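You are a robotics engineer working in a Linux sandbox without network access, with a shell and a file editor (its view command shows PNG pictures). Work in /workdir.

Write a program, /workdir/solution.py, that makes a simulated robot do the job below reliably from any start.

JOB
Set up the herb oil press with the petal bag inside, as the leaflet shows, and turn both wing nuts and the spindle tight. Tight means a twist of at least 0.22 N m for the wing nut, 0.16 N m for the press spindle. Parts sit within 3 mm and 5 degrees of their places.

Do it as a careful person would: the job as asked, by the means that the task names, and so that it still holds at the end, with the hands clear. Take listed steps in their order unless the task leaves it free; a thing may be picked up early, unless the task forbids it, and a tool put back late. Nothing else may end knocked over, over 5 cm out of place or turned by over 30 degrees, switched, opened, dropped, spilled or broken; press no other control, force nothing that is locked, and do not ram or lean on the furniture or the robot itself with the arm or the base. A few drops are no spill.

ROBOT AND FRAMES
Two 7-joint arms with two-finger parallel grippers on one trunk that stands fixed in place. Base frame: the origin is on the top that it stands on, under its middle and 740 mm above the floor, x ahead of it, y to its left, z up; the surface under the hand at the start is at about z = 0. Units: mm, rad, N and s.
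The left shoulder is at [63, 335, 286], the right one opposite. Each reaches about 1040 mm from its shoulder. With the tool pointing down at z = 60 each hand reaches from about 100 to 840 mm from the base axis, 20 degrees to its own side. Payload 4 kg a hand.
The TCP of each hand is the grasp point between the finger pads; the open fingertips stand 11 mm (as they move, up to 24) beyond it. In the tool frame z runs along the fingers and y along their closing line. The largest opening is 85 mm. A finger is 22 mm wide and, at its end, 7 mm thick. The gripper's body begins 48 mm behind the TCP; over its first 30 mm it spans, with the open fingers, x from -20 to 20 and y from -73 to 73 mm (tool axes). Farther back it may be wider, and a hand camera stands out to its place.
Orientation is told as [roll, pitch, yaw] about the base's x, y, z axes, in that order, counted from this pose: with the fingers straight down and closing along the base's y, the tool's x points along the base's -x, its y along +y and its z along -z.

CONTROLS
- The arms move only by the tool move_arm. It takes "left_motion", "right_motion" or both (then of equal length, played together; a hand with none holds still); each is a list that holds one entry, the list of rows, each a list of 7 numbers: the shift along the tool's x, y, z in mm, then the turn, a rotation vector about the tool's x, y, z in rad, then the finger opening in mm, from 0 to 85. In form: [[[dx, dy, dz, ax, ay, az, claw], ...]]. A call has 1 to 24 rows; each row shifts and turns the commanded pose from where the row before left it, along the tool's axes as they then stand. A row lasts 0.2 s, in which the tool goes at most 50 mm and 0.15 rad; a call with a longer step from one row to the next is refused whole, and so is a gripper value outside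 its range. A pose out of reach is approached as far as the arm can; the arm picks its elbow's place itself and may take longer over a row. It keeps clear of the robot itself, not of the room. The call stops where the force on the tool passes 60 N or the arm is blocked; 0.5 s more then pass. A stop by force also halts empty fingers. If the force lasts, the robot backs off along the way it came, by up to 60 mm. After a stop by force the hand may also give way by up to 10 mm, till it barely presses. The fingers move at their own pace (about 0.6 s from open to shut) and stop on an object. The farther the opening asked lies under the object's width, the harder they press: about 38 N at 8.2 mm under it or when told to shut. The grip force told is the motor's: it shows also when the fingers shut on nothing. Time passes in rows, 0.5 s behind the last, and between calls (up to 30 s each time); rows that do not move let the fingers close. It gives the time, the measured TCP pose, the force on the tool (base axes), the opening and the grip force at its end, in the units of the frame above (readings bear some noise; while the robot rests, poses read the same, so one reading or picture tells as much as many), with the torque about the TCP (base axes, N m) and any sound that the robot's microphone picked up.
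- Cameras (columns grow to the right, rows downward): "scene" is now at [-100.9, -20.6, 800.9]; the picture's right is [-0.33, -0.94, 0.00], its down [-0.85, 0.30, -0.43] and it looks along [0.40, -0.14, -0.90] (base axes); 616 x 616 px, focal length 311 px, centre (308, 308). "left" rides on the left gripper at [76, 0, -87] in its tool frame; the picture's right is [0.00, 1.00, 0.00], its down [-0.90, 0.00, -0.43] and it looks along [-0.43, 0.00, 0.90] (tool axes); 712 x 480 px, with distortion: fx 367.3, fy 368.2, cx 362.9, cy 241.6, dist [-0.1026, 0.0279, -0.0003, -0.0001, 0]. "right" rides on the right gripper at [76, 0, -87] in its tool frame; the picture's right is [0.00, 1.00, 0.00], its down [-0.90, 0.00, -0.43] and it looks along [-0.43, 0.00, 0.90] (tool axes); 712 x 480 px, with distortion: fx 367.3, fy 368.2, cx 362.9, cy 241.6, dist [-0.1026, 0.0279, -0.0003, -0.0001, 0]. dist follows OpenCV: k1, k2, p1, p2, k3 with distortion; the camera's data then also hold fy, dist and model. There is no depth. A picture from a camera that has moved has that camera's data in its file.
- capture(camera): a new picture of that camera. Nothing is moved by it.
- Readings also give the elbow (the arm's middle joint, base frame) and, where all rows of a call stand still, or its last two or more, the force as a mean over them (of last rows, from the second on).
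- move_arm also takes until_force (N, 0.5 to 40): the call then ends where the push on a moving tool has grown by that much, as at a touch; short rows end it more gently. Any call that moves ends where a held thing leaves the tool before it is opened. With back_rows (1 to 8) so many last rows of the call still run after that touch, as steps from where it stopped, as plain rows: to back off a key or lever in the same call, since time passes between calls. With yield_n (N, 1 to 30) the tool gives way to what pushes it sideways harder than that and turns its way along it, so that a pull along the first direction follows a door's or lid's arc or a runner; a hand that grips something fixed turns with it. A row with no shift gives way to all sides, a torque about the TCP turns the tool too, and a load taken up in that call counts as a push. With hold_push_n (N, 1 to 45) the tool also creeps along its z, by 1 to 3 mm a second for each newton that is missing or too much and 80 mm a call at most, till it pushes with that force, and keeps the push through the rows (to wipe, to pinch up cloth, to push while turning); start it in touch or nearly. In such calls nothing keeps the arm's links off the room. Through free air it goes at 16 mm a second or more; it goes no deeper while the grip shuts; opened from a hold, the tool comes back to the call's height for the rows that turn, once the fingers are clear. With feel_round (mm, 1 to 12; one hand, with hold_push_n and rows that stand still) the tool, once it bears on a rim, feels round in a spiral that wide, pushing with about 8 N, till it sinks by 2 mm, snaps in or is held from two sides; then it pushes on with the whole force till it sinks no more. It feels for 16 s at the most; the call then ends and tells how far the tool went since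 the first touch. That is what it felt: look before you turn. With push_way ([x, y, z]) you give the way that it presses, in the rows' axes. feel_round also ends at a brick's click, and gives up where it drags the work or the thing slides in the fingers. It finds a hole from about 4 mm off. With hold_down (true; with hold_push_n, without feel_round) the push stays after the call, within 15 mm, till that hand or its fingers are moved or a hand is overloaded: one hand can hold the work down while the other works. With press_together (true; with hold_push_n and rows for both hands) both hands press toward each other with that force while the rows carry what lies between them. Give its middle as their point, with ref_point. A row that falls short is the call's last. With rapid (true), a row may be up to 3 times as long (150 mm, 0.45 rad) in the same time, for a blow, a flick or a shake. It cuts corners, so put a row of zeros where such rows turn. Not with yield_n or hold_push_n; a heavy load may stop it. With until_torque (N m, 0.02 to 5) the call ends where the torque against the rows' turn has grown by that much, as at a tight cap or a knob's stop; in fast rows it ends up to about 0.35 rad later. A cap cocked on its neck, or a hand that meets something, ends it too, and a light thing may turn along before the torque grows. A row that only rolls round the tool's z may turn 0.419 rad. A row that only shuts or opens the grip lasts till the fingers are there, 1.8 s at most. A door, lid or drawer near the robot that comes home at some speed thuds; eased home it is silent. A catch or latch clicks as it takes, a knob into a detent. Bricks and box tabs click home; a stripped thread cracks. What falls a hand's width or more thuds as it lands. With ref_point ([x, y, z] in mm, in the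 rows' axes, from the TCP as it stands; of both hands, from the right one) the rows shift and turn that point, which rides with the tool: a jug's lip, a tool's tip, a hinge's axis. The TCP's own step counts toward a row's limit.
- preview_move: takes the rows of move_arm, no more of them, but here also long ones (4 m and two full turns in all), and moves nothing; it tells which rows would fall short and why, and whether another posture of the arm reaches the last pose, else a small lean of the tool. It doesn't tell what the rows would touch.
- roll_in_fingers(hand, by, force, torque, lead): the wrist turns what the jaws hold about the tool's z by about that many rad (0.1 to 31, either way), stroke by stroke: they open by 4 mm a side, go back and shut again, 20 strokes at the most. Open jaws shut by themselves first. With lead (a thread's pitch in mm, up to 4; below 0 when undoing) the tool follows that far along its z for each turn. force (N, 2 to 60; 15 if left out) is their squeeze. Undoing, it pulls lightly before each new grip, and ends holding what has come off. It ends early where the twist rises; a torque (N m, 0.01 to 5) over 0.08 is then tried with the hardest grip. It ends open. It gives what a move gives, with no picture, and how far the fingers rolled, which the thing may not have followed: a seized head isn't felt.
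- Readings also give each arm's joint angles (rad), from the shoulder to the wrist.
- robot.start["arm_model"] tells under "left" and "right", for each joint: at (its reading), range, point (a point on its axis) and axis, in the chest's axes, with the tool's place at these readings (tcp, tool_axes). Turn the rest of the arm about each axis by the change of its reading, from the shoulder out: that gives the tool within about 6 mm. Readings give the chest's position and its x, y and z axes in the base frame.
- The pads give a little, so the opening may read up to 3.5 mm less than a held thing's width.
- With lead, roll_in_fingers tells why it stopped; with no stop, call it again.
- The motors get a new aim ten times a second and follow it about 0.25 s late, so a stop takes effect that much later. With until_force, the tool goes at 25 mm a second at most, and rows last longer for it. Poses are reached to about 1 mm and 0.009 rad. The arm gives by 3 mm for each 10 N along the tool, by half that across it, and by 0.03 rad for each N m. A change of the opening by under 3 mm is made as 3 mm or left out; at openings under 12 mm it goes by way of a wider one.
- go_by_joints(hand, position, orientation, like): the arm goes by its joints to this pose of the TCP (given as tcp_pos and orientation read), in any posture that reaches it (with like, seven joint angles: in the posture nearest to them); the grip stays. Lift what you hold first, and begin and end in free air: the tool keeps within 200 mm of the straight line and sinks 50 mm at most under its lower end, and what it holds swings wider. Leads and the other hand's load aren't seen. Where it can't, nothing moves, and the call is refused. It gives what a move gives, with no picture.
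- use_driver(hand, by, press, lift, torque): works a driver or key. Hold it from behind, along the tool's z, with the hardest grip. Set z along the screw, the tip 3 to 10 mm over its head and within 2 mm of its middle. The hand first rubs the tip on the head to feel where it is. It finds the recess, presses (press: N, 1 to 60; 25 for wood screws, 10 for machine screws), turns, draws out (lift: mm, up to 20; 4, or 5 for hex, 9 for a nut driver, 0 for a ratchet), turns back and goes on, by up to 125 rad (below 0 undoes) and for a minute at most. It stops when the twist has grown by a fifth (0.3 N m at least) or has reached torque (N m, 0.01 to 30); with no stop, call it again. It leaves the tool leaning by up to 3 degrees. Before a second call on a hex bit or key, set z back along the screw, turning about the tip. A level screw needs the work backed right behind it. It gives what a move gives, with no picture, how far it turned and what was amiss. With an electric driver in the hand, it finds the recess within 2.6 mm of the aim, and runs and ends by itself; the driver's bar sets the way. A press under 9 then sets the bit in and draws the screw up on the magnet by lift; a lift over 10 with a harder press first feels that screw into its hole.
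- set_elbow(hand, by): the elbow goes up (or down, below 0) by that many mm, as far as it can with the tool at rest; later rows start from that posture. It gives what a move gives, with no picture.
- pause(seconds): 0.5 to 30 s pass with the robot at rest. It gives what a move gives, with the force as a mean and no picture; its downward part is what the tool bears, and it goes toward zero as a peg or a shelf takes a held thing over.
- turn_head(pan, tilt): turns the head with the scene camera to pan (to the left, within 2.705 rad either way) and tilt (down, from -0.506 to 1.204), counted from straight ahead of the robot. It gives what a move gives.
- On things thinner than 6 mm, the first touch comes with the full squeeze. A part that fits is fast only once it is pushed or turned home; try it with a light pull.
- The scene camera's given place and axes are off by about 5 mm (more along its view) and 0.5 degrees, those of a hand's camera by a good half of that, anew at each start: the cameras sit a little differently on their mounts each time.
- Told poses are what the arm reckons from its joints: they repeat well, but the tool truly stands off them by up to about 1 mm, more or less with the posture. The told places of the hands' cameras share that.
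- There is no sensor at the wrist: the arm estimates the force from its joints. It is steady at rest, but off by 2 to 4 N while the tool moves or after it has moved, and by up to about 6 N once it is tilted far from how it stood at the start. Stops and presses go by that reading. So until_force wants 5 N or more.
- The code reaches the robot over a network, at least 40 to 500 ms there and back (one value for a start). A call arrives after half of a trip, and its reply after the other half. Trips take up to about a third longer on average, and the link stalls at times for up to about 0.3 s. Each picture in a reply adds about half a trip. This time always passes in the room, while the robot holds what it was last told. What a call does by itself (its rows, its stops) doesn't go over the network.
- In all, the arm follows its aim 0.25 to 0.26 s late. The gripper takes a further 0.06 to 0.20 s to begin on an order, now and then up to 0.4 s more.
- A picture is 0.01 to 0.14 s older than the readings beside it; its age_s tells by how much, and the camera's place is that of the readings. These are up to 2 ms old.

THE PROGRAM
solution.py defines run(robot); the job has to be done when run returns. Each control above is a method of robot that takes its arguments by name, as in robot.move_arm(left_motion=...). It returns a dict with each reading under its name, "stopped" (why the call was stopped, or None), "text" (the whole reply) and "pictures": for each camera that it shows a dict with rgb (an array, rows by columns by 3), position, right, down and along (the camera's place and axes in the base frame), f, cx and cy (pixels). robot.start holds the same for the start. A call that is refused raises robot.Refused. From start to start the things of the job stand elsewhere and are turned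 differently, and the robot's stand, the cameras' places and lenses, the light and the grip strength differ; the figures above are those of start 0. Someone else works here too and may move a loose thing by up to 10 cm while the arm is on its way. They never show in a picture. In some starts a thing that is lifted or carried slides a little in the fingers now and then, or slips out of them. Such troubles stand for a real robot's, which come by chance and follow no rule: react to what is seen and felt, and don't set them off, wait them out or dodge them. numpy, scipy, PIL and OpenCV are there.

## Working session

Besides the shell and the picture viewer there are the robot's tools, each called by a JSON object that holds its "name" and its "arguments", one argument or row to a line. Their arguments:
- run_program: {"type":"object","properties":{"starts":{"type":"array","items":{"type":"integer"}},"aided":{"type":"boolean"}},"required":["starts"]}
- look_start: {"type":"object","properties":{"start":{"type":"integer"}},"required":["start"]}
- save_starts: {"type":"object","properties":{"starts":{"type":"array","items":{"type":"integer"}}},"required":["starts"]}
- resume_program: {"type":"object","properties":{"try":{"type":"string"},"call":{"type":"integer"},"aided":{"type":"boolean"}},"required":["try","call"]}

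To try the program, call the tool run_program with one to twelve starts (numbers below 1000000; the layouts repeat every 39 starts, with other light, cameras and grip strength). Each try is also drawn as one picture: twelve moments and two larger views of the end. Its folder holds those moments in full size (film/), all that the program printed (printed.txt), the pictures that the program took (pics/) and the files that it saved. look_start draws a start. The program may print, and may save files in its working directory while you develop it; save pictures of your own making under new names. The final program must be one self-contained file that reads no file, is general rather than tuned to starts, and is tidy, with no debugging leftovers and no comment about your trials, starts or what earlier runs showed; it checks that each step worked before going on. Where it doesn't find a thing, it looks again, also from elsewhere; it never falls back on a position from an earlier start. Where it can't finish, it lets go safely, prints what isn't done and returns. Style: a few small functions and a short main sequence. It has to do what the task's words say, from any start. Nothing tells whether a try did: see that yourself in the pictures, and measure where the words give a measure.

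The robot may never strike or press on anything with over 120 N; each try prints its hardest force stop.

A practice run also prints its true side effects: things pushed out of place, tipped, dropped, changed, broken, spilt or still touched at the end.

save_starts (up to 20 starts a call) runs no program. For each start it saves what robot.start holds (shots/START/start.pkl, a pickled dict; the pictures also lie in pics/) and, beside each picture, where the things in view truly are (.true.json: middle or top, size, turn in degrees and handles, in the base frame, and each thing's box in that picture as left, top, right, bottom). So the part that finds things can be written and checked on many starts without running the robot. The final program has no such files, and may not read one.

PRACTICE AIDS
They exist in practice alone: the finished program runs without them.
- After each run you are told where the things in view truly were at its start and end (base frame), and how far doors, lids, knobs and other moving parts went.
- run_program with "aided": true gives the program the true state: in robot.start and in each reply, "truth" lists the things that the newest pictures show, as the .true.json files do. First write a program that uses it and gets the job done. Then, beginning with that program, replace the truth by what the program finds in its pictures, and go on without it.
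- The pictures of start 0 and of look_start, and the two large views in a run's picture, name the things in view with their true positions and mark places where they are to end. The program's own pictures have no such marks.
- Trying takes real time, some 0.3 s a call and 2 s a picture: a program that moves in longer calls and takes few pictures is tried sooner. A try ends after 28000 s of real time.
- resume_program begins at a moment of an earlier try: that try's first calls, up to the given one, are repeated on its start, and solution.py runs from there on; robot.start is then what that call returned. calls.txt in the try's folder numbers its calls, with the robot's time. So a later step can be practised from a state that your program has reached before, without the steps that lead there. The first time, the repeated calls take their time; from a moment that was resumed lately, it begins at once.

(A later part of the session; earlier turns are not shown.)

{"name": "run_program", "arguments": {
  "starts": [28,29,30,31,32,33,34,36,37,38],
  "aided": true
}}

```text
start 28: the program ran to its end; ended at 84 s after 41 calls; force stops 0; side effects: none; picture: runs/024_start28/film.png
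truly, at the start (base frame, mm): press base middle [238.0, -48.0, 70.0], turned -90.0 degrees; drip dish middle [213.0, 192.0, 22.0], turned -90.0 degrees; perforated cylinder middle [223.0, 292.0, 41.0], turned -90.0 degrees; petal bag middle [308.0, 223.0, 27.0], turned -176.0 degrees; wooden piston middle [348.0, 317.0, 32.0], turned -59.0 degrees; crossbar middle [337.0, -440.0, 23.0], turned -147.0 degrees; spacer sleeve middle [203.0, -281.0, 34.0], turned -90.0 degrees; spacer sleeve middle [301.0, -204.0, 9.0], turned 3.0 degrees; wing nut middle [193.0, -356.0, 21.0], turned 0.0 degrees; wing nut middle [278.0, -357.0, 21.0], turned 0.0 degrees; press spindle middle [351.0, -294.0, 25.0], turned 68.0 degrees; press leaflet middle [534.0, -136.0, 133.0], turned -89.0 degrees; screw board middle [278.0, -357.0, 19.0], turned -90.0 degrees; dish board middle [273.0, 232.0, 5.0], turned -90.0 degrees
truly, at the end (base frame, mm): press base middle [238.0, -48.0, 70.0], turned -90.0 degrees; drip dish middle [213.0, 192.0, 22.0], turned -90.0 degrees; perforated cylinder middle [223.0, 292.0, 41.0], turned -90.0 degrees; petal bag middle [308.0, 223.0, 27.0], turned -176.0 degrees; wooden piston middle [348.0, 317.0, 32.0], turned -59.0 degrees; crossbar middle [337.0, -440.0, 23.0], turned -147.0 degrees; spacer sleeve middle [203.0, -281.0, 34.0], turned -90.0 degrees; spacer sleeve middle [301.0, -204.0, 9.0], turned 3.0 degrees; wing nut middle [193.0, -356.0, 21.0], turned 0.0 degrees; wing nut middle [278.0, -357.0, 21.0], turned 0.0 degrees; press spindle middle [351.0, -294.0, 25.0], turned 68.0 degrees; press leaflet middle [534.0, -136.0, 133.0], turned -89.0 degrees; dish board middle [273.0, 232.0, 5.0], turned -90.0 degrees; screw board middle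 [278.0, -357.0, 19.0], turned -90.0 degrees; desk fan plug middle [636.0, 660.0, 290.0], turned -90.0 degrees

start 29: the program ran to its end; ended at 84 s after 40 calls; force stops 0; side effects: none; picture: runs/024_start29/film.png
truly, at the start (base frame, mm): press base middle [238.0, -148.0, 70.0], turned -90.0 degrees; drip dish middle [180.0, 98.0, 22.0], turned -98.0 degrees; perforated cylinder middle [380.0, 166.0, 41.0], turned 81.0 degrees; petal bag middle [306.0, 44.0, 27.0], turned 100.0 degrees; wooden piston middle [306.0, 212.0, 32.0], turned 4.0 degrees; crossbar middle [273.0, -508.0, 24.0], turned 0.0 degrees; spacer sleeve middle [198.0, -353.0, 34.0], turned -90.0 degrees; spacer sleeve middle [391.0, -315.0, 34.0], turned -147.0 degrees; wing nut middle [327.0, -449.0, 18.0], turned -102.0 degrees; wing nut middle [388.0, -457.0, 18.0], turned -104.0 degrees; press spindle middle [320.0, -364.0, 25.0], turned 30.0 degrees; press leaflet middle [528.0, -148.0, 133.0], turned -90.0 degrees; dish board middle [245.0, 129.0, 5.0], turned -98.0 degrees; screw board middle [273.0, -428.0, 19.0], turned -90.0 degrees
truly, at the end (base frame, mm): press base middle [238.0, -148.0, 70.0], turned -90.0 degrees; drip dish middle [180.0, 98.0, 22.0], turned -98.0 degrees; perforated cylinder middle [380.0, 166.0, 41.0], turned 81.0 degrees; petal bag middle [306.0, 44.0, 27.0], turned 100.0 degrees; wooden piston middle [306.0, 212.0, 32.0], turned 4.0 degrees; crossbar middle [273.0, -508.0, 24.0], turned 0.0 degrees; spacer sleeve middle [198.0, -353.0, 34.0], turned -90.0 degrees; spacer sleeve middle [391.0, -315.0, 34.0], turned -147.0 degrees; wing nut middle [327.0, -449.0, 18.0], turned -102.0 degrees; wing nut middle [388.0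, -457.0, 18.0], turned -104.0 degrees; press spindle middle [320.0, -364.0, 25.0], turned 30.0 degrees; press leaflet middle [528.0, -148.0, 133.0], turned -90.0 degrees; desk fan plug middle [636.0, 560.0, 290.0], turned -90.0 degrees; dish board middle [245.0, 129.0, 5.0], turned -98.0 degrees; screw board middle [273.0, -428.0, 19.0], turned -90.0 degrees; desk fan cord middle [371.0, 603.0, 171.0]

start 30: the program ran to its end; ended at 85 s after 40 calls; force stops 0; side effects: none; picture: runs/024_start30/film.png
truly, at the start (base frame, mm): press base middle [255.0, -152.0, 70.0], turned -4.0 degrees; drip dish middle [200.0, 90.0, 22.0], turned -89.0 degrees; perforated cylinder middle [208.0, 190.0, 41.0], turned -89.0 degrees; petal bag middle [351.0, 56.0, 27.0], turned 152.0 degrees; wooden piston middle [331.0, 266.0, 29.0], turned 153.0 degrees; crossbar middle [331.0, -545.0, 20.0], turned -125.0 degrees; spacer sleeve middle [198.0, -353.0, 34.0], turned -90.0 degrees; spacer sleeve middle [303.0, -279.0, 9.0], turned 1.0 degrees; wing nut middle [188.0, -428.0, 21.0], turned 0.0 degrees; wing nut middle [371.0, -322.0, 18.0], turned -106.0 degrees; press spindle middle [321.0, -404.0, 25.0], turned -138.0 degrees; press leaflet middle [530.0, -166.0, 133.0], turned -89.0 degrees; screw board middle [273.0, -428.0, 19.0], turned -90.0 degrees; dish board middle [259.0, 131.0, 5.0], turned -89.0 degrees
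truly, at the end (base frame, mm): press base middle [255.0, -152.0, 70.0], turned -4.0 degrees; drip dish middle [200.0, 90.0, 22.0], turned -89.0 degrees; perforated cylinder middle [208.0, 190.0, 41.0], turned -89.0 degrees; petal bag middle [351.0, 56.0, 27.0], turned 152.0 degrees; wooden piston middle [331.0, 266.0, 29.0], turned 153.0 degrees; crossbar middle [331.0, -545.0, 20.0], turned -125.0 degrees; spacer sleeve middle [198.0, -353.0, 34.0], turned -90.0 degrees; spacer sleeve middle [303.0, -279.0, 9.0], turned 1.0 degrees; wing nut middle [188.0, -428.0, 21.0], turned 0.0 degrees; wing nut middle [371.0, -322.0, 18.0], turned -106.0 degrees; press spindle middle [321.0, -404.0, 25.0], turned -138.0 degrees; press leaflet middle [530.0, -166.0, 133.0], turned -89.0 degrees; desk fan plug middle [636.0, 560.0, 290.0], turned -90.0 degrees; screw board middle [273.0, -428.0, 19.0], turned -90.0 degrees; dish board middle [259.0, 131.0, 5.0], turned -89.0 degrees; desk fan cord middle [371.0, 603.0, 171.0]

start 31: the program ran to its end; ended at 92 s after 40 calls; force stops 0; side effects: none; picture: runs/024_start31/film.png
truly, at the start (base frame, mm): press base middle [238.0, -148.0, 70.0], turned -90.0 degrees; drip dish middle [183.0, 90.0, 22.0], turned -89.0 degrees; perforated cylinder middle [285.0, 185.0, 41.0], turned 82.0 degrees; petal bag middle [348.0, 71.0, 27.0], turned 16.0 degrees; wooden piston middle [368.0, 145.0, 32.0], turned -74.0 degrees; crossbar middle [319.0, -545.0, 23.0], turned -24.0 degrees; spacer sleeve middle [362.0, -327.0, 34.0], turned -92.0 degrees; spacer sleeve middle [401.0, -350.0, 34.0], turned -80.0 degrees; wing nut middle [307.0, -330.0, 18.0], turned 145.0 degrees; press spindle middle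 [420.0, -405.0, 21.0], turned 13.0 degrees; press leaflet middle [528.0, -148.0, 133.0], turned -90.0 degrees; screw board middle [278.0, -432.0, 19.0], turned -91.0 degrees; dish board middle [242.0, 132.0, 5.0], turned -89.0 degrees
truly, at the end (base frame, mm): press base middle [238.0, -148.0, 70.0], turned -90.0 degrees; drip dish middle [183.0, 90.0, 22.0], turned -89.0 degrees; perforated cylinder middle [285.0, 185.0, 41.0], turned 82.0 degrees; petal bag middle [348.0, 71.0, 27.0], turned 16.0 degrees; wooden piston middle [368.0, 145.0, 32.0], turned -74.0 degrees; crossbar middle [319.0, -545.0, 23.0], turned -24.0 degrees; spacer sleeve middle [362.0, -327.0, 34.0], turned -92.0 degrees; spacer sleeve middle [401.0, -350.0, 34.0], turned -80.0 degrees; wing nut middle [193.0, -431.0, 21.0], turned -1.0 degrees; wing nut middle [307.0, -330.0, 18.0], turned 145.0 degrees; press spindle middle [420.0, -405.0, 21.0], turned 13.0 degrees; press leaflet middle [528.0, -148.0, 133.0], turned -90.0 degrees; desk fan plug middle [636.0, 560.0, 290.0], turned -90.0 degrees; dish board middle [242.0, 132.0, 5.0], turned -89.0 degrees; screw board middle [278.0, -432.0, 19.0], turned -91.0 degrees; desk fan cord middle [371.0, 603.0, 171.0]

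start 32: the program ran to its end; ended at 86 s after 40 calls; force stops 0; side effects: none; picture: runs/024_start32/film.png
truly, at the start (base frame, mm): press base middle [238.0, -148.0, 70.0], turned -90.0 degrees; drip dish middle [186.0, 83.0, 22.0], turned -92.0 degrees; perforated cylinder middle [200.0, 183.0, 41.0], turned -92.0 degrees; petal bag middle [291.0, 32.0, 27.0], turned 31.0 degrees; wooden piston middle [379.0, 116.0, 32.0], turned -16.0 degrees; crossbar middle [273.0, -508.0, 24.0], turned 0.0 degrees; spacer sleeve middle [371.0, -458.0, 34.0], turned -85.0 degrees; spacer sleeve middle [319.0, -369.0, 34.0], turned -141.0 degrees; wing nut middle [286.0, -561.0, 9.0], turned 137.0 degrees; press spindle middle [295.0, -268.0, 16.0], turned 112.0 degrees; press leaflet middle [526.0, -152.0, 133.0], turned -91.0 degrees; screw board middle [273.0, -428.0, 19.0], turned -90.0 degrees
truly, at the end (base frame, mm): press base middle [238.0, -148.0, 70.0], turned -90.0 degrees; drip dish middle [186.0, 83.0, 22.0], turned -92.0 degrees; perforated cylinder middle [200.0, 183.0, 41.0], turned -92.0 degrees; petal bag middle [291.0, 32.0, 27.0], turned 31.0 degrees; wooden piston middle [379.0, 116.0, 32.0], turned -16.0 degrees; crossbar middle [273.0, -508.0, 24.0], turned 0.0 degrees; spacer sleeve middle [371.0, -458.0, 34.0], turned -85.0 degrees; spacer sleeve middle [319.0, -369.0, 34.0], turned -141.0 degrees; wing nut middle [188.0, -428.0, 21.0], turned 0.0 degrees; wing nut middle [286.0, -561.0, 9.0], turned 137.0 degrees; press spindle middle [295.0, -268.0, 16.0], turned 112.0 degrees; press leaflet middle [526.0, -152.0, 133.0], turned -91.0 degrees; desk fan plug middle [636.0, 560.0, 290.0], turned -90.0 degrees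; dish board middle [247.0, 120.0, 5.0], turned -92.0 degrees; screw board middle [273.0, -428.0, 19.0], turned -90.0 degrees; desk fan cord middle [371.0, 603.0, 171.0]

start 33: the program ran to its end; ended at 95 s after 40 calls; force stops 0; side effects: none; picture: runs/024_start33/film.png
truly, at the start (base frame, mm): press base middle [238.0, -148.0, 70.0], turned -90.0 degrees; drip dish middle [193.0, 112.0, 22.0], turned -97.0 degrees; perforated cylinder middle [215.0, 210.0, 41.0], turned -97.0 degrees; petal bag middle [319.0, 56.0, 27.0], turned -86.0 degrees; wooden piston middle [353.0, 193.0, 32.0], turned 41.0 degrees; crossbar middle [273.0, -508.0, 24.0], turned 0.0 degrees; spacer sleeve middle [368.0, -311.0, 34.0], turned 92.0 degrees; spacer sleeve middle [309.0, -453.0, 34.0], turned 168.0 degrees; wing nut middle [304.0, -297.0, 9.0], turned -82.0 degrees; wing nut middle [388.0, -359.0, 18.0], turned 153.0 degrees; press spindle middle [405.0, -451.0, 20.0], turned 170.0 degrees; press leaflet middle [527.0, -88.0, 133.0], turned -91.0 degrees; screw board middle [273.0, -428.0, 19.0], turned -90.0 degrees
truly, at the end (base frame, mm): press base middle [238.0, -148.0, 70.0], turned -90.0 degrees; drip dish middle [193.0, 112.0, 22.0], turned -97.0 degrees; perforated cylinder middle [215.0, 210.0, 41.0], turned -97.0 degrees; petal bag middle [319.0, 56.0, 27.0], turned -86.0 degrees; wooden piston middle [353.0, 193.0, 32.0], turned 41.0 degrees; crossbar middle [273.0, -508.0, 24.0], turned 0.0 degrees; spacer sleeve middle [368.0, -311.0, 34.0], turned 92.0 degrees; spacer sleeve middle [309.0, -453.0, 34.0], turned 168.0 degrees; wing nut middle [304.0, -297.0, 9.0], turned -82.0 degrees; wing nut middle [388.0,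 -359.0, 18.0], turned 153.0 degrees; press spindle middle [405.0, -451.0, 20.0], turned 170.0 degrees; press leaflet middle [527.0, -88.0, 133.0], turned -91.0 degrees; desk fan plug middle [636.0, 560.0, 290.0], turned -90.0 degrees; screw board middle [273.0, -428.0, 19.0], turned -90.0 degrees; dish board middle [257.0, 144.0, 5.0], turned -97.0 degrees; desk fan cord middle [371.0, 603.0, 171.0]

start 34: the program ran to its end; ended at 90 s after 40 calls; force stops 0; side effects: none; picture: runs/024_start34/film.png
truly, at the start (base frame, mm): press base middle [238.0, -148.0, 70.0], turned -90.0 degrees; drip dish middle [197.0, 84.0, 22.0], turned -87.0 degrees; perforated cylinder middle [202.0, 184.0, 41.0], turned -87.0 degrees; petal bag middle [306.0, 162.0, 27.0], turned 129.0 degrees; wooden piston middle [370.0, 242.0, 32.0], turned -176.0 degrees; crossbar middle [365.0, -537.0, 20.0], turned -162.0 degrees; spacer sleeve middle [349.0, -331.0, 34.0], turned 166.0 degrees; spacer sleeve middle [387.0, -340.0, 34.0], turned -126.0 degrees; wing nut middle [359.0, -469.0, 18.0], turned 159.0 degrees; press spindle middle [315.0, -392.0, 25.0], turned 161.0 degrees; press leaflet middle [524.0, -137.0, 133.0], turned -89.0 degrees; screw board middle [269.0, -435.0, 19.0], turned -90.0 degrees; dish board middle [255.0, 127.0, 5.0], turned -87.0 degrees
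truly, at the end (base frame, mm): press base middle [238.0, -148.0, 70.0], turned -90.0 degrees; drip dish middle [197.0, 84.0, 22.0], turned -87.0 degrees; perforated cylinder middle [202.0, 184.0, 41.0], turned -87.0 degrees; petal bag middle [306.0, 162.0, 27.0], turned 129.0 degrees; wooden piston middle [370.0, 242.0, 32.0], turned -176.0 degrees; crossbar middle [365.0, -537.0, 20.0], turned -162.0 degrees; spacer sleeve middle [349.0, -331.0, 34.0], turned 166.0 degrees; spacer sleeve middle [387.0, -340.0, 34.0], turned -126.0 degrees; wing nut middle [184.0, -436.0, 21.0], turned 0.0 degrees; wing nut middle [359.0, -469.0, 18.0], turned 159.0 degrees; press spindle middle [315.0, -392.0, 25.0], turned 161.0 degrees; press leaflet middle [524.0, -137.0, 133.0], turned -89.0 degrees; desk fan plug middle [636.0, 560.0, 290.0], turned -90.0 degrees; dish board middle [255.0, 127.0, 5.0], turned -87.0 degrees; screw board middle [269.0, -435.0, 19.0], turned -90.0 degrees; desk fan cord middle [371.0, 603.0, 171.0]

start 36: the program ran to its end; ended at 82 s after 41 calls; force stops 0; side effects: none; picture: runs/024_start36/film.png
truly, at the start (base frame, mm): press base middle [238.0, -48.0, 70.0], turned -90.0 degrees; drip dish middle [206.0, 196.0, 22.0], turned -89.0 degrees; perforated cylinder middle [214.0, 297.0, 41.0], turned -89.0 degrees; petal bag middle [380.0, 105.0, 23.0], turned -97.0 degrees; wooden piston middle [384.0, 321.0, 32.0], turned 75.0 degrees; crossbar middle [357.0, -447.0, 15.0], turned -163.0 degrees; spacer sleeve middle [391.0, -230.0, 34.0], turned 113.0 degrees; spacer sleeve middle [330.0, -231.0, 34.0], turned -176.0 degrees; wing nut middle [192.0, -329.0, 21.0], turned 2.0 degrees; wing nut middle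 [320.0, -336.0, 18.0], turned 116.0 degrees; press spindle middle [415.0, -315.0, 21.0], turned 18.0 degrees; press leaflet middle [528.0, -48.0, 133.0], turned -90.0 degrees; dish board middle [265.0, 238.0, 5.0], turned -89.0 degrees; screw board middle [277.0, -326.0, 19.0], turned -88.0 degrees
truly, at the end (base frame, mm): press base middle [238.0, -48.0, 70.0], turned -90.0 degrees; drip dish middle [206.0, 196.0, 22.0], turned -89.0 degrees; perforated cylinder middle [214.0, 297.0, 41.0], turned -89.0 degrees; petal bag middle [380.0, 105.0, 23.0], turned -97.0 degrees; wooden piston middle [384.0, 321.0, 32.0], turned 75.0 degrees; crossbar middle [357.0, -447.0, 15.0], turned -163.0 degrees; spacer sleeve middle [391.0, -230.0, 34.0], turned 113.0 degrees; spacer sleeve middle [330.0, -231.0, 34.0], turned -176.0 degrees; wing nut middle [192.0, -329.0, 21.0], turned 2.0 degrees; wing nut middle [320.0, -336.0, 18.0], turned 116.0 degrees; press spindle middle [415.0, -315.0, 21.0], turned 18.0 degrees; press leaflet middle [528.0, -48.0, 133.0], turned -90.0 degrees; screw board middle [277.0, -326.0, 19.0], turned -88.0 degrees; dish board middle [265.0, 238.0, 5.0], turned -89.0 degrees; desk fan plug middle [636.0, 660.0, 290.0], turned -90.0 degrees

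start 37: the program ran to its end; ended at 93 s after 40 calls; force stops 0; side effects: none; picture: runs/024_start37/film.png
truly, at the start (base frame, mm): press base middle [238.0, -148.0, 70.0], turned -90.0 degrees; drip dish middle [191.0, 106.0, 22.0], turned -97.0 degrees; perforated cylinder middle [213.0, 205.0, 41.0], turned -97.0 degrees; petal bag middle [364.0, 60.0, 27.0], turned 85.0 degrees; wooden piston middle [353.0, 175.0, 32.0], turned 13.0 degrees; crossbar middle [273.0, -508.0, 24.0], turned 0.0 degrees; spacer sleeve middle [290.0, -458.0, 34.0], turned -54.0 degrees; spacer sleeve middle [273.0, -353.0, 34.0], turned -90.0 degrees; wing nut middle [376.0, -454.0, 18.0], turned -162.0 degrees; wing nut middle [336.0, -330.0, 18.0], turned -2.0 degrees; press spindle middle [302.0, -407.0, 25.0], turned -117.0 degrees; press leaflet middle [528.0, -159.0, 133.0], turned -90.0 degrees; dish board middle [256.0, 139.0, 5.0], turned -97.0 degrees; screw board middle [273.0, -428.0, 19.0], turned -90.0 degrees
truly, at the end (base frame, mm): press base middle [238.0, -148.0, 70.0], turned -90.0 degrees; drip dish middle [191.0, 106.0, 22.0], turned -97.0 degrees; perforated cylinder middle [213.0, 205.0, 41.0], turned -97.0 degrees; petal bag middle [364.0, 60.0, 27.0], turned 85.0 degrees; wooden piston middle [353.0, 175.0, 32.0], turned 13.0 degrees; crossbar middle [273.0, -508.0, 24.0], turned 0.0 degrees; spacer sleeve middle [290.0, -458.0, 34.0], turned -54.0 degrees; spacer sleeve middle [273.0, -353.0, 34.0], turned -90.0 degrees; wing nut middle [376.0, -454.0, 18.0], turned -162.0 degrees; wing nut middle [336.0, -330.0, 18.0], turned -2.0 degrees; press spindle middle [302.0, -407.0, 25.0], turned -117.0 degrees; press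 leaflet middle [528.0, -159.0, 133.0], turned -90.0 degrees; desk fan plug middle [636.0, 560.0, 290.0], turned -90.0 degrees; screw board middle [273.0, -428.0, 19.0], turned -90.0 degrees; dish board middle [256.0, 139.0, 5.0], turned -97.0 degrees; desk fan cord middle [371.0, 603.0, 171.0]

start 38: the program ran to its end; ended at 91 s after 42 calls; force stops 0; side effects: none; picture: runs/024_start38/film.png
truly, at the start (base frame, mm): press base middle [238.0, -48.0, 70.0], turned -90.0 degrees; drip dish middle [213.0, 192.0, 22.0], turned -90.0 degrees; perforated cylinder middle [223.0, 292.0, 41.0], turned -90.0 degrees; petal bag middle [350.0, 383.0, 23.0], turned -56.0 degrees; wooden piston middle [359.0, 149.0, 32.0], turned 67.0 degrees; crossbar middle [274.0, -409.0, 24.0], turned -2.0 degrees; spacer sleeve middle [304.0, -214.0, 34.0], turned -26.0 degrees; spacer sleeve middle [400.0, -226.0, 34.0], turned -54.0 degrees; wing nut middle [192.0, -326.0, 21.0], turned -2.0 degrees; wing nut middle [347.0, -218.0, 18.0], turned 94.0 degrees; press spindle middle [439.0, -331.0, 20.0], turned 36.0 degrees; press leaflet middle [528.0, -48.0, 133.0], turned -90.0 degrees; screw board middle [277.0, -329.0, 19.0], turned -92.0 degrees
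truly, at the end (base frame, mm): press base middle [238.0, -48.0, 70.0], turned -90.0 degrees; drip dish middle [213.0, 192.0, 22.0], turned -90.0 degrees; perforated cylinder middle [223.0, 292.0, 41.0], turned -90.0 degrees; petal bag middle [350.0, 383.0, 23.0], turned -56.0 degrees; wooden piston middle [359.0, 149.0, 32.0], turned 67.0 degrees; crossbar middle [274.0, -409.0, 24.0], turned -2.0 degrees; spacer sleeve middle [304.0, -214.0, 34.0], turned -26.0 degrees; spacer sleeve middle [400.0, -226.0, 34.0], turned -54.0 degrees; wing nut middle [192.0, -326.0, 21.0], turned -2.0 degrees; wing nut middle [347.0, -218.0, 18.0], turned 94.0 degrees; press spindle middle [439.0, -331.0, 20.0], turned 36.0 degrees; press leaflet middle [528.0, -48.0, 133.0], turned -90.0 degrees; dish board middle [273.0, 232.0, 5.0], turned -90.0 degrees; screw board middle [277.0, -329.0, 19.0], turned -92.0 degrees; desk fan plug middle [636.0, 660.0, 290.0], turned -90.0 degrees
```

```bash
cd /workdir; ls; wc -l src/*.py; cat env.sh build.sh lg.sh; ls runs | tail -40 | tr '\n' ' '
```

```text
build.sh
dev
env.sh
lg.sh
pics
pr.sh
runs
shots
solution.py
src
src_v5
start0
tab.py
v
  249 src/01_shapes.py
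  155 src/02_arm.py
  388 src/03_vision.py
  351 src/04_plan.py
  494 src/05_job.py
 1637 total
export PYTHONPATH=$PYTHONPATH:/workdir/dev OMP_NUM_THREADS=1
c(){ grep "^  #" /workdir/runs/$1/log.txt | awk -v a=$2 -v b=$3 '{n=substr($1,2)+0} n>=a&&n<=b' | cut -c3-${4:-210}; }
#!/bin/bash
# build.sh [dev files]: src/0*.py (+ dev files) -> solution.py
cd /workdir; cat src/0*.py "$@" > solution.py; python3 -c "import ast;ast.parse(open('solution.py').read())"; wc -l solution.py
#!/bin/bash
# lg.sh rundir-prefix : hook lines only
for d in runs/$1*; do echo "## $d"; grep -v '^  #' $d/log.txt | cut -c1-${2:-200}; done
019_start19 019_start2 019_start21 019_start3 019_start5 019_start6 019_start9 020_start1 020_start27 020_start35 020_start4 021_start1 021_start27 021_start35 021_start4 022_start22 022_start23 022_start27 022_start4 023_start10 023_start11 023_start13 023_start15 023_start17 023_start20 023_start24 023_start25 023_start26 023_start7 023_start8 024_start28 024_start29 024_start30 024_start31 024_start32 024_start33 024_start34 024_start36 024_start37 024_start38 
```

```bash
cd /workdir; cat src/01_shapes.py src/02_arm.py
```

```text
"""Sets up the herb oil press as its leaflet shows, then turns both wing nuts and the spindle tight.

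Every thing is a small solid model.  The models are fitted to the cameras' pictures, and grasps and
paths are planned among them.  Units are mm, rad, N and N m; a pose is a 4 x 4 matrix in the base frame.
"""
from collections import Counter
from contextlib import suppress
from dataclasses import dataclass, field, replace
from functools import cached_property
from itertools import product

import cv2
import numpy as np
from scipy import ndimage
from scipy.optimize import least_squares
from scipy.spatial.transform import Rotation

X, Y, Z = np.eye(3)


class Trouble(Exception):
    """A step did not go as planned."""


# ---------------------------------------------------------------- poses

def pose(at=(0, 0, 0), turn=(0, 0, 0)):
    """The pose with this place and this rotation vector (or matrix)."""
    result = np.eye(4)
    turn = np.asarray(turn, float)
    result[:3, :3] = turn if turn.ndim == 2 else cv2.Rodrigues(turn)[0]
    result[:3, 3] = at
    return result


def moved(frame, points):
    """Points of a frame (or of many frames) in the axes that the frame is given in."""
    return np.asarray(points) @ np.swapaxes(frame[..., :3, :3], -1, -2) + frame[..., None, :3, 3]


def rotation(frame):
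    return Rotation.from_matrix(frame[..., :3, :3]).as_rotvec()


def unit(vectors):
    return vectors / (np.linalg.norm(vectors, axis=-1, keepdims=True) + 1e-12)


def apart(a, b):
    return float(np.linalg.norm(a[:3, 3] - b[:3, 3]))


def lean(frame):
    """The angle between a frame's z axis and the vertical, whichever way it points."""
    return np.arccos(np.clip(np.abs(frame[..., 2, 2]), 0, 1))


def raised(frame, by):
    return pose(by * Z) @ frame


inverse = np.linalg.inv


# ---------------------------------------------------------------- solid models

class Prism:
    """A convex outline, or a circle with a bore, drawn out along z."""

    def __init__(self, low, high, radius=0, bore=0, outline=None, frame=None, colour=None):
        self.low, self.high, self.radius, self.bore, self.colour = low, high, radius, bore, colour
        self.frame = pose() if frame is None else frame
        self.round = outline is None
        self.outline = polygon(radius, 28) if self.round else np.array(outline, float)
        sides = unit(np.roll(self.outline, -1, axis=0) - self.outline)
        self.normals = np.c_[sides[:, 1], -sides[:, 0]]
        self.offsets = (self.normals * self.outline).sum(1)
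        self.corners = moved(self.frame, [(*xy, z) for z in (low, high) for xy in self.outline])

    def distance(self, points):
        local = (points - self.frame[:3, 3]) @ self.frame[:3, :3]
        if self.round:
            reach = np.hypot(local[..., 0], local[..., 1])
            side = np.maximum(reach - self.radius, self.bore - reach) if self.bore else reach - self.radius
        else:
            side = (local[..., :2] @ self.normals.T - self.offsets).max(-1)
        end = np.maximum(self.low - local[..., 2], local[..., 2] - self.high)
        return np.where((side > 0) & (end > 0), np.hypot(side, end), np.maximum(side, end))

    def hides(self, points, eyes, skin=0.25):
        """Whether the lines from points to eyes pass through the solid."""
        start = (points - self.frame[:3, 3]) @ self.frame[:3, :3]
        way = (eyes - points) @ self.frame[:3, :3] + 1e-6
        low, high = ((z - start[..., 2]) / way[..., 2] for z in (self.low + skin, self.high - skin))
        enter, leave = np.maximum(np.minimum(low, high), 0), np.minimum(np.maximum(low, high), 1)
        if not self.round:
            rates = way[..., :2] @ self.normals.T
            crossings = (self.offsets - skin - start[..., :2] @ self.normals.T) / rates
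            return (np.maximum(enter, np.where(rates < 0, crossings, 0).max(-1))
                    < np.minimum(leave, np.where(rates > 0, crossings, 1).min(-1)))
        speed = way[..., 0] ** 2 + way[..., 1] ** 2
        nearest = -(start[..., 0] * way[..., 0] + start[..., 1] * way[..., 1]) / speed
        miss = start[..., 0] ** 2 + start[..., 1] ** 2 - nearest ** 2 * speed
        wall, bore = (np.sqrt(np.maximum(radius ** 2 - miss, 0) / speed)
                      for radius in (self.radius - skin, self.bore and self.bore + skin))
        enter, leave = np.maximum(enter - nearest, -wall), np.minimum(leave - nearest, wall)
        return (enter < leave) & ((enter < -bore) | (leave > bore))

    @cached_property
    def creases(self):
        """The sharp edges, cut into short pieces."""
        counts = {radius: int(np.clip(2 * radius, 10, 64)) for radius in (self.radius, self.bore) if radius}
        loops = [polygon(radius / np.cos(np.pi / count), count) for radius, count in counts.items()]
        lines = [((*a, z), (*b, z)) for loop in loops or [self.outline] for z in (self.low, self.high)
                 for a, b in zip(loop, np.roll(loop, -1, axis=0))]
        if not self.round:
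            lines += [((*xy, self.low), (*xy, self.high)) for xy in self.outline]
        return np.vstack([pieces(*ends) for ends in lines]) if not self.round else np.array(lines)

    def edges(self, eyes):
        """For each eye, the two ends of each piece of the sharp edges and of the round side's outline."""
        lines = np.broadcast_to(self.creases, (len(eyes), *self.creases.shape))
        if self.round:
            local = (eyes - self.frame[:3, 3]) @ self.frame[:3, :3]
            spread = np.arccos(np.minimum(self.radius / np.hypot(local[:, 0], local[:, 1]), 1))
            angles = np.arctan2(local[:, 1], local[:, 0]) + np.array([spread, -spread])
            feet = self.radius * np.stack([np.cos(angles), np.sin(angles), 0 * angles], -1)
            lines = np.concatenate([lines, *(feet[:, :, None, None] + pieces(self.low * Z, self.high * Z))], 1)
        return lines @ self.frame[:3, :3].T + self.frame[:3, 3]


def pieces(a, b):
    points = np.linspace(a, b, int(np.clip(np.linalg.norm(np.subtract(a, b)) / 3.5, 1, 24)) + 1)
    return np.stack([points[:-1], points[1:]], 1)


def polygon(radius, count):
    angles = np.arange(count) * 2 * np.pi / count
    return radius * np.c_[np.cos(angles), np.sin(angles)]


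def block(length, width, low, high, x=0, y=0, colour=None):
    outline = np.array([(-1, -1), (1, -1), (1, 1), (-1, 1)]) * (length / 2, width / 2)
    return Prism(low, high, outline=outline + (x, y), colour=colour)


def rod(radius, low, high, x=0, y=0, bore=0, colour=None):
    return Prism(low, high, radius, bore, frame=pose((x, y, 0)), colour=colour)


def upright(outline, thickness, yaw=0.0, colour=None):
    """An outline in the x-z plane, drawn out along y."""
    return Prism(-thickness / 2, thickness / 2, outline=outline, colour=colour,
                 frame=pose(turn=yaw * Z) @ pose(turn=np.pi / 2 * X))


POST_X, POST_TOP, SHOULDER_TOP, BOARD_TOP, HOLDER_TOP = 70, 140, 61, 9, 28
HOLDER = pose((85, 40, BOARD_TOP))
WING = [(7, 1.3), (20.6, 9.2), (20.6, 20.6), (17.8, 22.4), (13.6, 22.4), (7, 11.2)]
SHAPES = {
    "base": [block(179.8, 119.6, 0, 10.3, colour="green"), rod(50.7, 10.3, 16, bore=45.9),
             *(rod(radius, low, high, x) for x in (-POST_X, POST_X)
               for radius, low, high in ((9, 10.3, SHOULDER_TOP), (3.95, SHOULDER_TOP, 137), (3, 137, POST_TOP)))],
    "dish": [rod(45, 0, 26, bore=42, colour="white"), rod(42, 0, 3.5, colour="white"), rod(23, 3.5, 10, colour="white")],
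    "cylinder": [rod(28.9, 0, 63.8, bore=25.9, colour="dark")],
    "bag": [rod(22, 4.5, 31.5, colour="yellow"), rod(18.5, 0.5, 35.5, colour="yellow")],
    "piston": [rod(22.5, 0, 2.5), rod(25, 2.5, 10, colour="brown"), rod(10, 10, 46, colour="brown")],
    "sleeve": [rod(8.9, 0, 49.7, bore=4.2, colour="dark")],
    "crossbar": [block(171.9, 29.8, 0, 13.9, colour="green"), rod(6.4, 0, 13.9),
                 *(rod(4.6, 0, 13.9, x) for x in (-POST_X, POST_X))],
    "nut": [rod(8.7, 0, 11.6, bore=3.9, colour="yellow"), *(upright(WING, 4.6, yaw, "yellow") for yaw in (0, np.pi))],
    "spindle": [rod(5.8, 0, 56), rod(10, 56, 64, colour="dark"), rod(22.4, 64, 82.5, colour="dark")],
    "board": [block(270, 240, 0, BOARD_TOP, colour="board")],
    "holder": [rod(16, 0, HOLDER_TOP, bore=6.8)],
    "pegs": [*(rod(3.5, BOARD_TOP, 23, x, 75) for x in (-75, 0)),
             *(block(10, 60, BOARD_TOP, 17, x, -80) for x in (-40, 40))],
    "column": [rod(55, 0, 330)],
    "idle arm": [rod(75, 250, 770, 45), block(400, 110, 640, 830, 200), rod(85, 430, 830, 410)],
    "leaflet": [upright([(-96.5, 0), (96.5, 0), (0, 265)], 420)],
}


class Thing:
    """A solid model at a pose."""

    def __init__(self, kind, frame, prisms=None):
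        self.kind, self.pose, self.prisms = kind, frame, prisms or SHAPES[kind]
        self.corners = np.vstack([prism.corners for prism in self.prisms])
        self.centre = (self.corners.min(0) + self.corners.max(0)) / 2
        self.radius = np.linalg.norm(self.corners - self.centre, axis=1).max()

    def at(self, frame):
        return Thing(self.kind, frame, self.prisms)

    def skin(self):
        """Points along the sharp edges."""
        return np.vstack([moved(prism.frame, prism.creases[::3, 0]) for prism in self.prisms])

    @property
    def middle(self):
        return moved(self.pose, [self.centre])[0]

    def hides(self, points, eye):
        """Whether the thing stands between points and an eye."""
        rays, aim = unit(points - eye), self.middle - eye
        hidden = (rays @ aim) ** 2 > aim @ aim - self.radius ** 2
        if hidden.any():
            local, eye = moved(inverse(self.pose), points[hidden]), moved(inverse(self.pose), [eye])
            hidden[hidden] = np.any([prism.hides(local, eye) for prism in self.prisms], 0)
        return hidden

    def distance(self, points, within=40.0):
        """How far points are from the solid (negative inside); exact only up to `within`."""
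        local = (points - self.pose[:3, 3]) @ self.pose[:3, :3]
        result = np.full(local.shape[:-1], within)
        for prism in self.prisms:
            near = ((local > prism.corners.min(0) - within) & (local < prism.corners.max(0) + within)).all(-1)
            if near.any():
                result[near] = np.minimum(result[near], prism.distance(local[near]))
        return result


def distance(things, points, within=40.0):
    result = np.full(np.shape(points)[:-1], within)
    for thing in things:
        result = np.minimum(result, thing.distance(points, within))
    return result


def fingertip(opening):
    """How far the fingertips stand beyond the TCP; the fingers swing on links 57 mm long."""
    return np.sqrt(57.0 ** 2 - (opening / 2 - 5.3) ** 2) - 32.6


def hand_spheres(opening):
    """The hand as rows of x, y, z and radius in the tool frame; the finger pads are bare points."""
    tip, y = fingertip(opening), opening / 2
    finger = [(x, y + out, tip - back, 0) for x in np.linspace(-11, 11, 7) for out in (0, 6.5)
              for back in (0, 4, 8, 13, 19, 25, 31, 37) if abs(x) == 11 or back == 0 or out == 0 and x == 0]
    finger += [(x, y + 9, tip - back, 3.5) for x in (-4, 4) for back in (10, 16, 22, 28, 34, 40)]
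    finger += [(x, y + out, tip - back, 7) for x in (-9, 0, 9) for out, back in ((7, 45), (16, 49), (25, 52))]
    knuckle = np.array([56 + 0.08 * opening, -62 - 0.27 * opening])
    finger += [(x, *(share * knuckle + (1 - share) * np.array([y + 25, tip - 52])), 9)
               for x in (-7, 7) for share in (0.33, 0.67, 1)]
    body = [(x, side, -64, 16) for x in (-6, 6) for side in (-18, 0, 18)] + [(0, side, -85, 22) for side in (-22, 22)]
    body += [(0, 0, z, 44) for z in range(-120, -330, -35)]
    body += [(-42, side, z, 16) for side in (-8, 8) for z in (-93, -109)]
    body += [(79, 0, -98, 22), (52, 0, -113, 12)] + [(60, side, -152, 24) for side in (-28, 0, 28)]
    return np.array(finger + [(x, -side, z, r) for x, side, z, r in finger] + body)


# ---------------------------------------------------------------- the arms

UPPER_ARM, FOREARM, HAND_LENGTH = 420.8, 314.3, 309.5
DOWN = pose(turn=np.pi * Y)
JOINT_LIMITS = np.array([(-2.2, 2.2), (-1.2, 1.6), (0.35, 2.47), (-1.5, 1.5), (0.3, 1.92), (-2.85, 2.85)])
WIDE_OPEN = 85
CAMERA, SIGHT = np.array([76, 0, -87]), np.array([-0.43, 0, 0.9])


def line(a, b, step=45.0, turn_step=0.14):
    """Poses along the straight way from a to b, without a."""
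    turn = rotation(inverse(a) @ b)
    count = int(max(1, np.ceil(apart(a, b) / step), np.ceil(np.linalg.norm(turn) / turn_step)))
    return [pose(a[:3, 3] + share * (b[:3, 3] - a[:3, 3]), a[:3, :3] @ pose(turn=share * turn)[:3, :3])
            for share in np.arange(1, count + 1) / count]


class Arm:
    """One arm.  It is planned for as a six-joint arm whose elbow stays up."""

    def __init__(self, robot, name):
        self.robot, self.name = robot, name
        self.shoulder = np.add(robot.start["chest position"], robot.start["arm_model"][name]["point"][1])
        self.side = np.sign(self.shoulder[1])
        self.home = pose((*self.shoulder[:2] + 400 * X[:2], 450), np.pi * Z) @ DOWN
        self.idle = Thing("idle arm", pose(self.shoulder * (1, 1, 0)))
        self.reading, self.opening, self.mount, self.load = robot.start, WIDE_OPEN, pose(), None

    def read(self, what):
        return np.array(self.reading[f"{self.name}_{what}"], float)

    @property
    def tool(self):
        return pose(self.read("tcp_pos"), Rotation.from_euler("xyz", self.read("orientation")).as_matrix()) @ DOWN

    def joints(self, tools):
        """Swing, shoulder, elbow and three wrist angles for tool poses."""
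        wrist = tools[..., :3, 3] - HAND_LENGTH * tools[..., :3, 2] - self.shoulder
        swing = np.arctan2(wrist[..., 1], wrist[..., 0])
        elbow = np.arccos(np.clip(((wrist ** 2).sum(-1) - UPPER_ARM ** 2 - FOREARM ** 2)
                                  / (2 * UPPER_ARM * FOREARM), -1, 1))
        shoulder = (np.arctan2(np.hypot(wrist[..., 0], wrist[..., 1]), wrist[..., 2])
                    - np.arctan2(FOREARM * np.sin(elbow), UPPER_ARM + FOREARM * np.cos(elbow)))
        forearm = Rotation.from_euler("ZY", np.c_[swing.ravel(), (shoulder + elbow).ravel()]).inv().as_matrix()
        rest = forearm.reshape(swing.shape + (3, 3)) @ tools[..., :3, :3] * (-1, -1, 1)
        return np.stack([swing, shoulder, elbow, np.arctan2(rest[..., 1, 2], rest[..., 0, 2]),
                         np.arccos(np.clip(rest[..., 2, 2], -1, 1)), np.arctan2(rest[..., 2, 1], -rest[..., 2, 0])], -1)

    def present_joints(self):
        """The joints of the present pose, with the roll on the side of its range where the wrist truly is."""
        joints = self.joints(self.tool)
        joints[5] += 2 * np.pi * np.round((self.side * self.read("joint angles")[6] - joints[5]) / (2 * np.pi))
        return joints

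    def reaches(self, tools):
        joints = self.joints(tools)
        return ((joints > JOINT_LIMITS[:, 0]) & (joints < JOINT_LIMITS[:, 1])).all(-1)

    def links(self, joints):
        """The elbow's and the wrist's place."""
        def along(angle):
            return np.stack([np.sin(angle) * np.cos(joints[..., 0]), np.sin(angle) * np.sin(joints[..., 0]),
                             np.cos(angle)], -1)
        elbow = self.shoulder + UPPER_ARM * along(joints[..., 1])
        return elbow, elbow + FOREARM * along(joints[..., 1] + joints[..., 2])

    def tool_at(self, joints):
        turn = (Rotation.from_euler("ZY", (joints[0], joints[1] + joints[2]))
                * Rotation.from_euler("ZYZ", joints[3:] + (0, 0, np.pi))).as_matrix()
        return pose(self.links(joints)[1] + HAND_LENGTH * turn[:, 2], turn)

    def swing(self, start, end):
        """Poses along the way on which all joints turn evenly, in steps that fit a row."""
        fine = np.array([self.tool_at(start + share * (end - start)) for share in np.linspace(0, 1, 21)])
        steps = inverse(fine[:-1]) @ fine[1:]
        rows = np.maximum(np.linalg.norm(steps[:, :3, 3], axis=1) / 45, np.linalg.norm(rotation(steps), axis=1) / 0.135)
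        rows = np.r_[0, np.cumsum(rows + 1e-9)]
        shares = np.interp(np.linspace(0, rows[-1], int(rows[-1]) + 2)[1:], rows, np.linspace(0, 1, 21))
        return [self.tool_at(start + share * (end - start)) for share in shares]

    def rows(self, tools):
        tools = np.array([self.tool, *tools])
        steps = inverse(tools[:-1]) @ tools[1:]
        return np.c_[steps[:, :3, 3], rotation(steps), np.full(len(steps), self.opening)].tolist()

    def call(self, control, **arguments):
        try:
            self.reading = getattr(self.robot, control)(**arguments)
        except self.robot.Refused as refusal:
            raise Trouble(f"{control} was refused: {refusal}") from None
        return self.reading["stopped"]

    def move(self, tools, **how):
        """Takes the tool through these poses; gives the reason if that was cut short."""
        for first in range(0, len(tools), 24):
            stopped = self.call("move_arm", **{f"{self.name}_motion": [self.rows(tools[first:first + 24])]}, **how)
            if stopped:
                return stopped
        return None

    def follow(self, tools):
        """Moves through free air."""
        stopped = self.move(tools)
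        if stopped or apart(self.tool, tools[-1]) > 12:
            raise Trouble(f"the {self.name} arm did not get through: {stopped or 'it fell short'}")

    def straight(self, goal, step=30.0):
        self.follow(line(self.tool, goal, step))

    def settle(self, goal, tip=(0, 0, 0)):
        """Brings a point of the tool as near to its place at a goal as the arm can; it moves in whole millimetres."""
        self.straight(goal, 15)
        for _ in range(2):
            off = (moved(goal, [tip]) - moved(self.tool, [tip]))[0]
            if np.abs(off * (1, 1, 0.7)).max() > 0.6:
                self.follow([pose(np.round(off)) @ self.tool])

    def grip(self, opening):
        self.opening = float(np.clip(opening, 0, WIDE_OPEN))
        self.move([self.tool])
        return float(self.read("opening"))

    def roll(self, angle, then=None, **how):
        """Rolls the tool about its z; the fingers may then be given another opening."""
        count = int(np.ceil(abs(angle) / 0.41))
        rows = [[0, 0, 0, 0, 0, angle / count, self.opening]] * count
        if then is not None:
            self.opening = then
            rows.append([0, 0, 0, 0, 0, 0, then])
        return self.call("move_arm", **{f"{self.name}_motion": [rows]}, **how)

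    def look(self):
        picture = self.robot.capture(camera=self.name)["pictures"][self.name]
        return View(picture, self.mount, hand_model(self.tool, self.read("opening")))

    def take_posture(self, tool):
        """Goes to a pose in the posture that the arm is planned for."""
        swing, shoulder, elbow, *wrist = self.joints(tool)
        like = [-self.side * swing, shoulder, 0, elbow, self.side * wrist[0], wrist[1], self.side * wrist[2]]
        self.call("go_by_joints", hand=self.name, position=tool[:3, 3].tolist(), like=[float(angle) for angle in like],
                  orientation=Rotation.from_matrix((tool @ DOWN)[:3, :3]).as_euler("xyz").tolist())

    def unfold(self):
        """Draws the hand up and in, and brings the arm home."""
        self.move(line(self.tool, raised(self.tool, 40)))
        self.move(line(self.tool, pose((400, np.clip(self.tool[1, 3], -450, 450), 390), self.tool[:3, :3])))
        self.take_posture(self.home)

    def raise_elbow(self):
        """Brings the elbow back up if it has wandered to a side."""
        off = np.linalg.norm(self.links(self.joints(self.tool))[0] - self.read("elbow"))
        if off > 60:
            self.call("set_elbow", hand=self.name, by=min(float(off), 400))
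```

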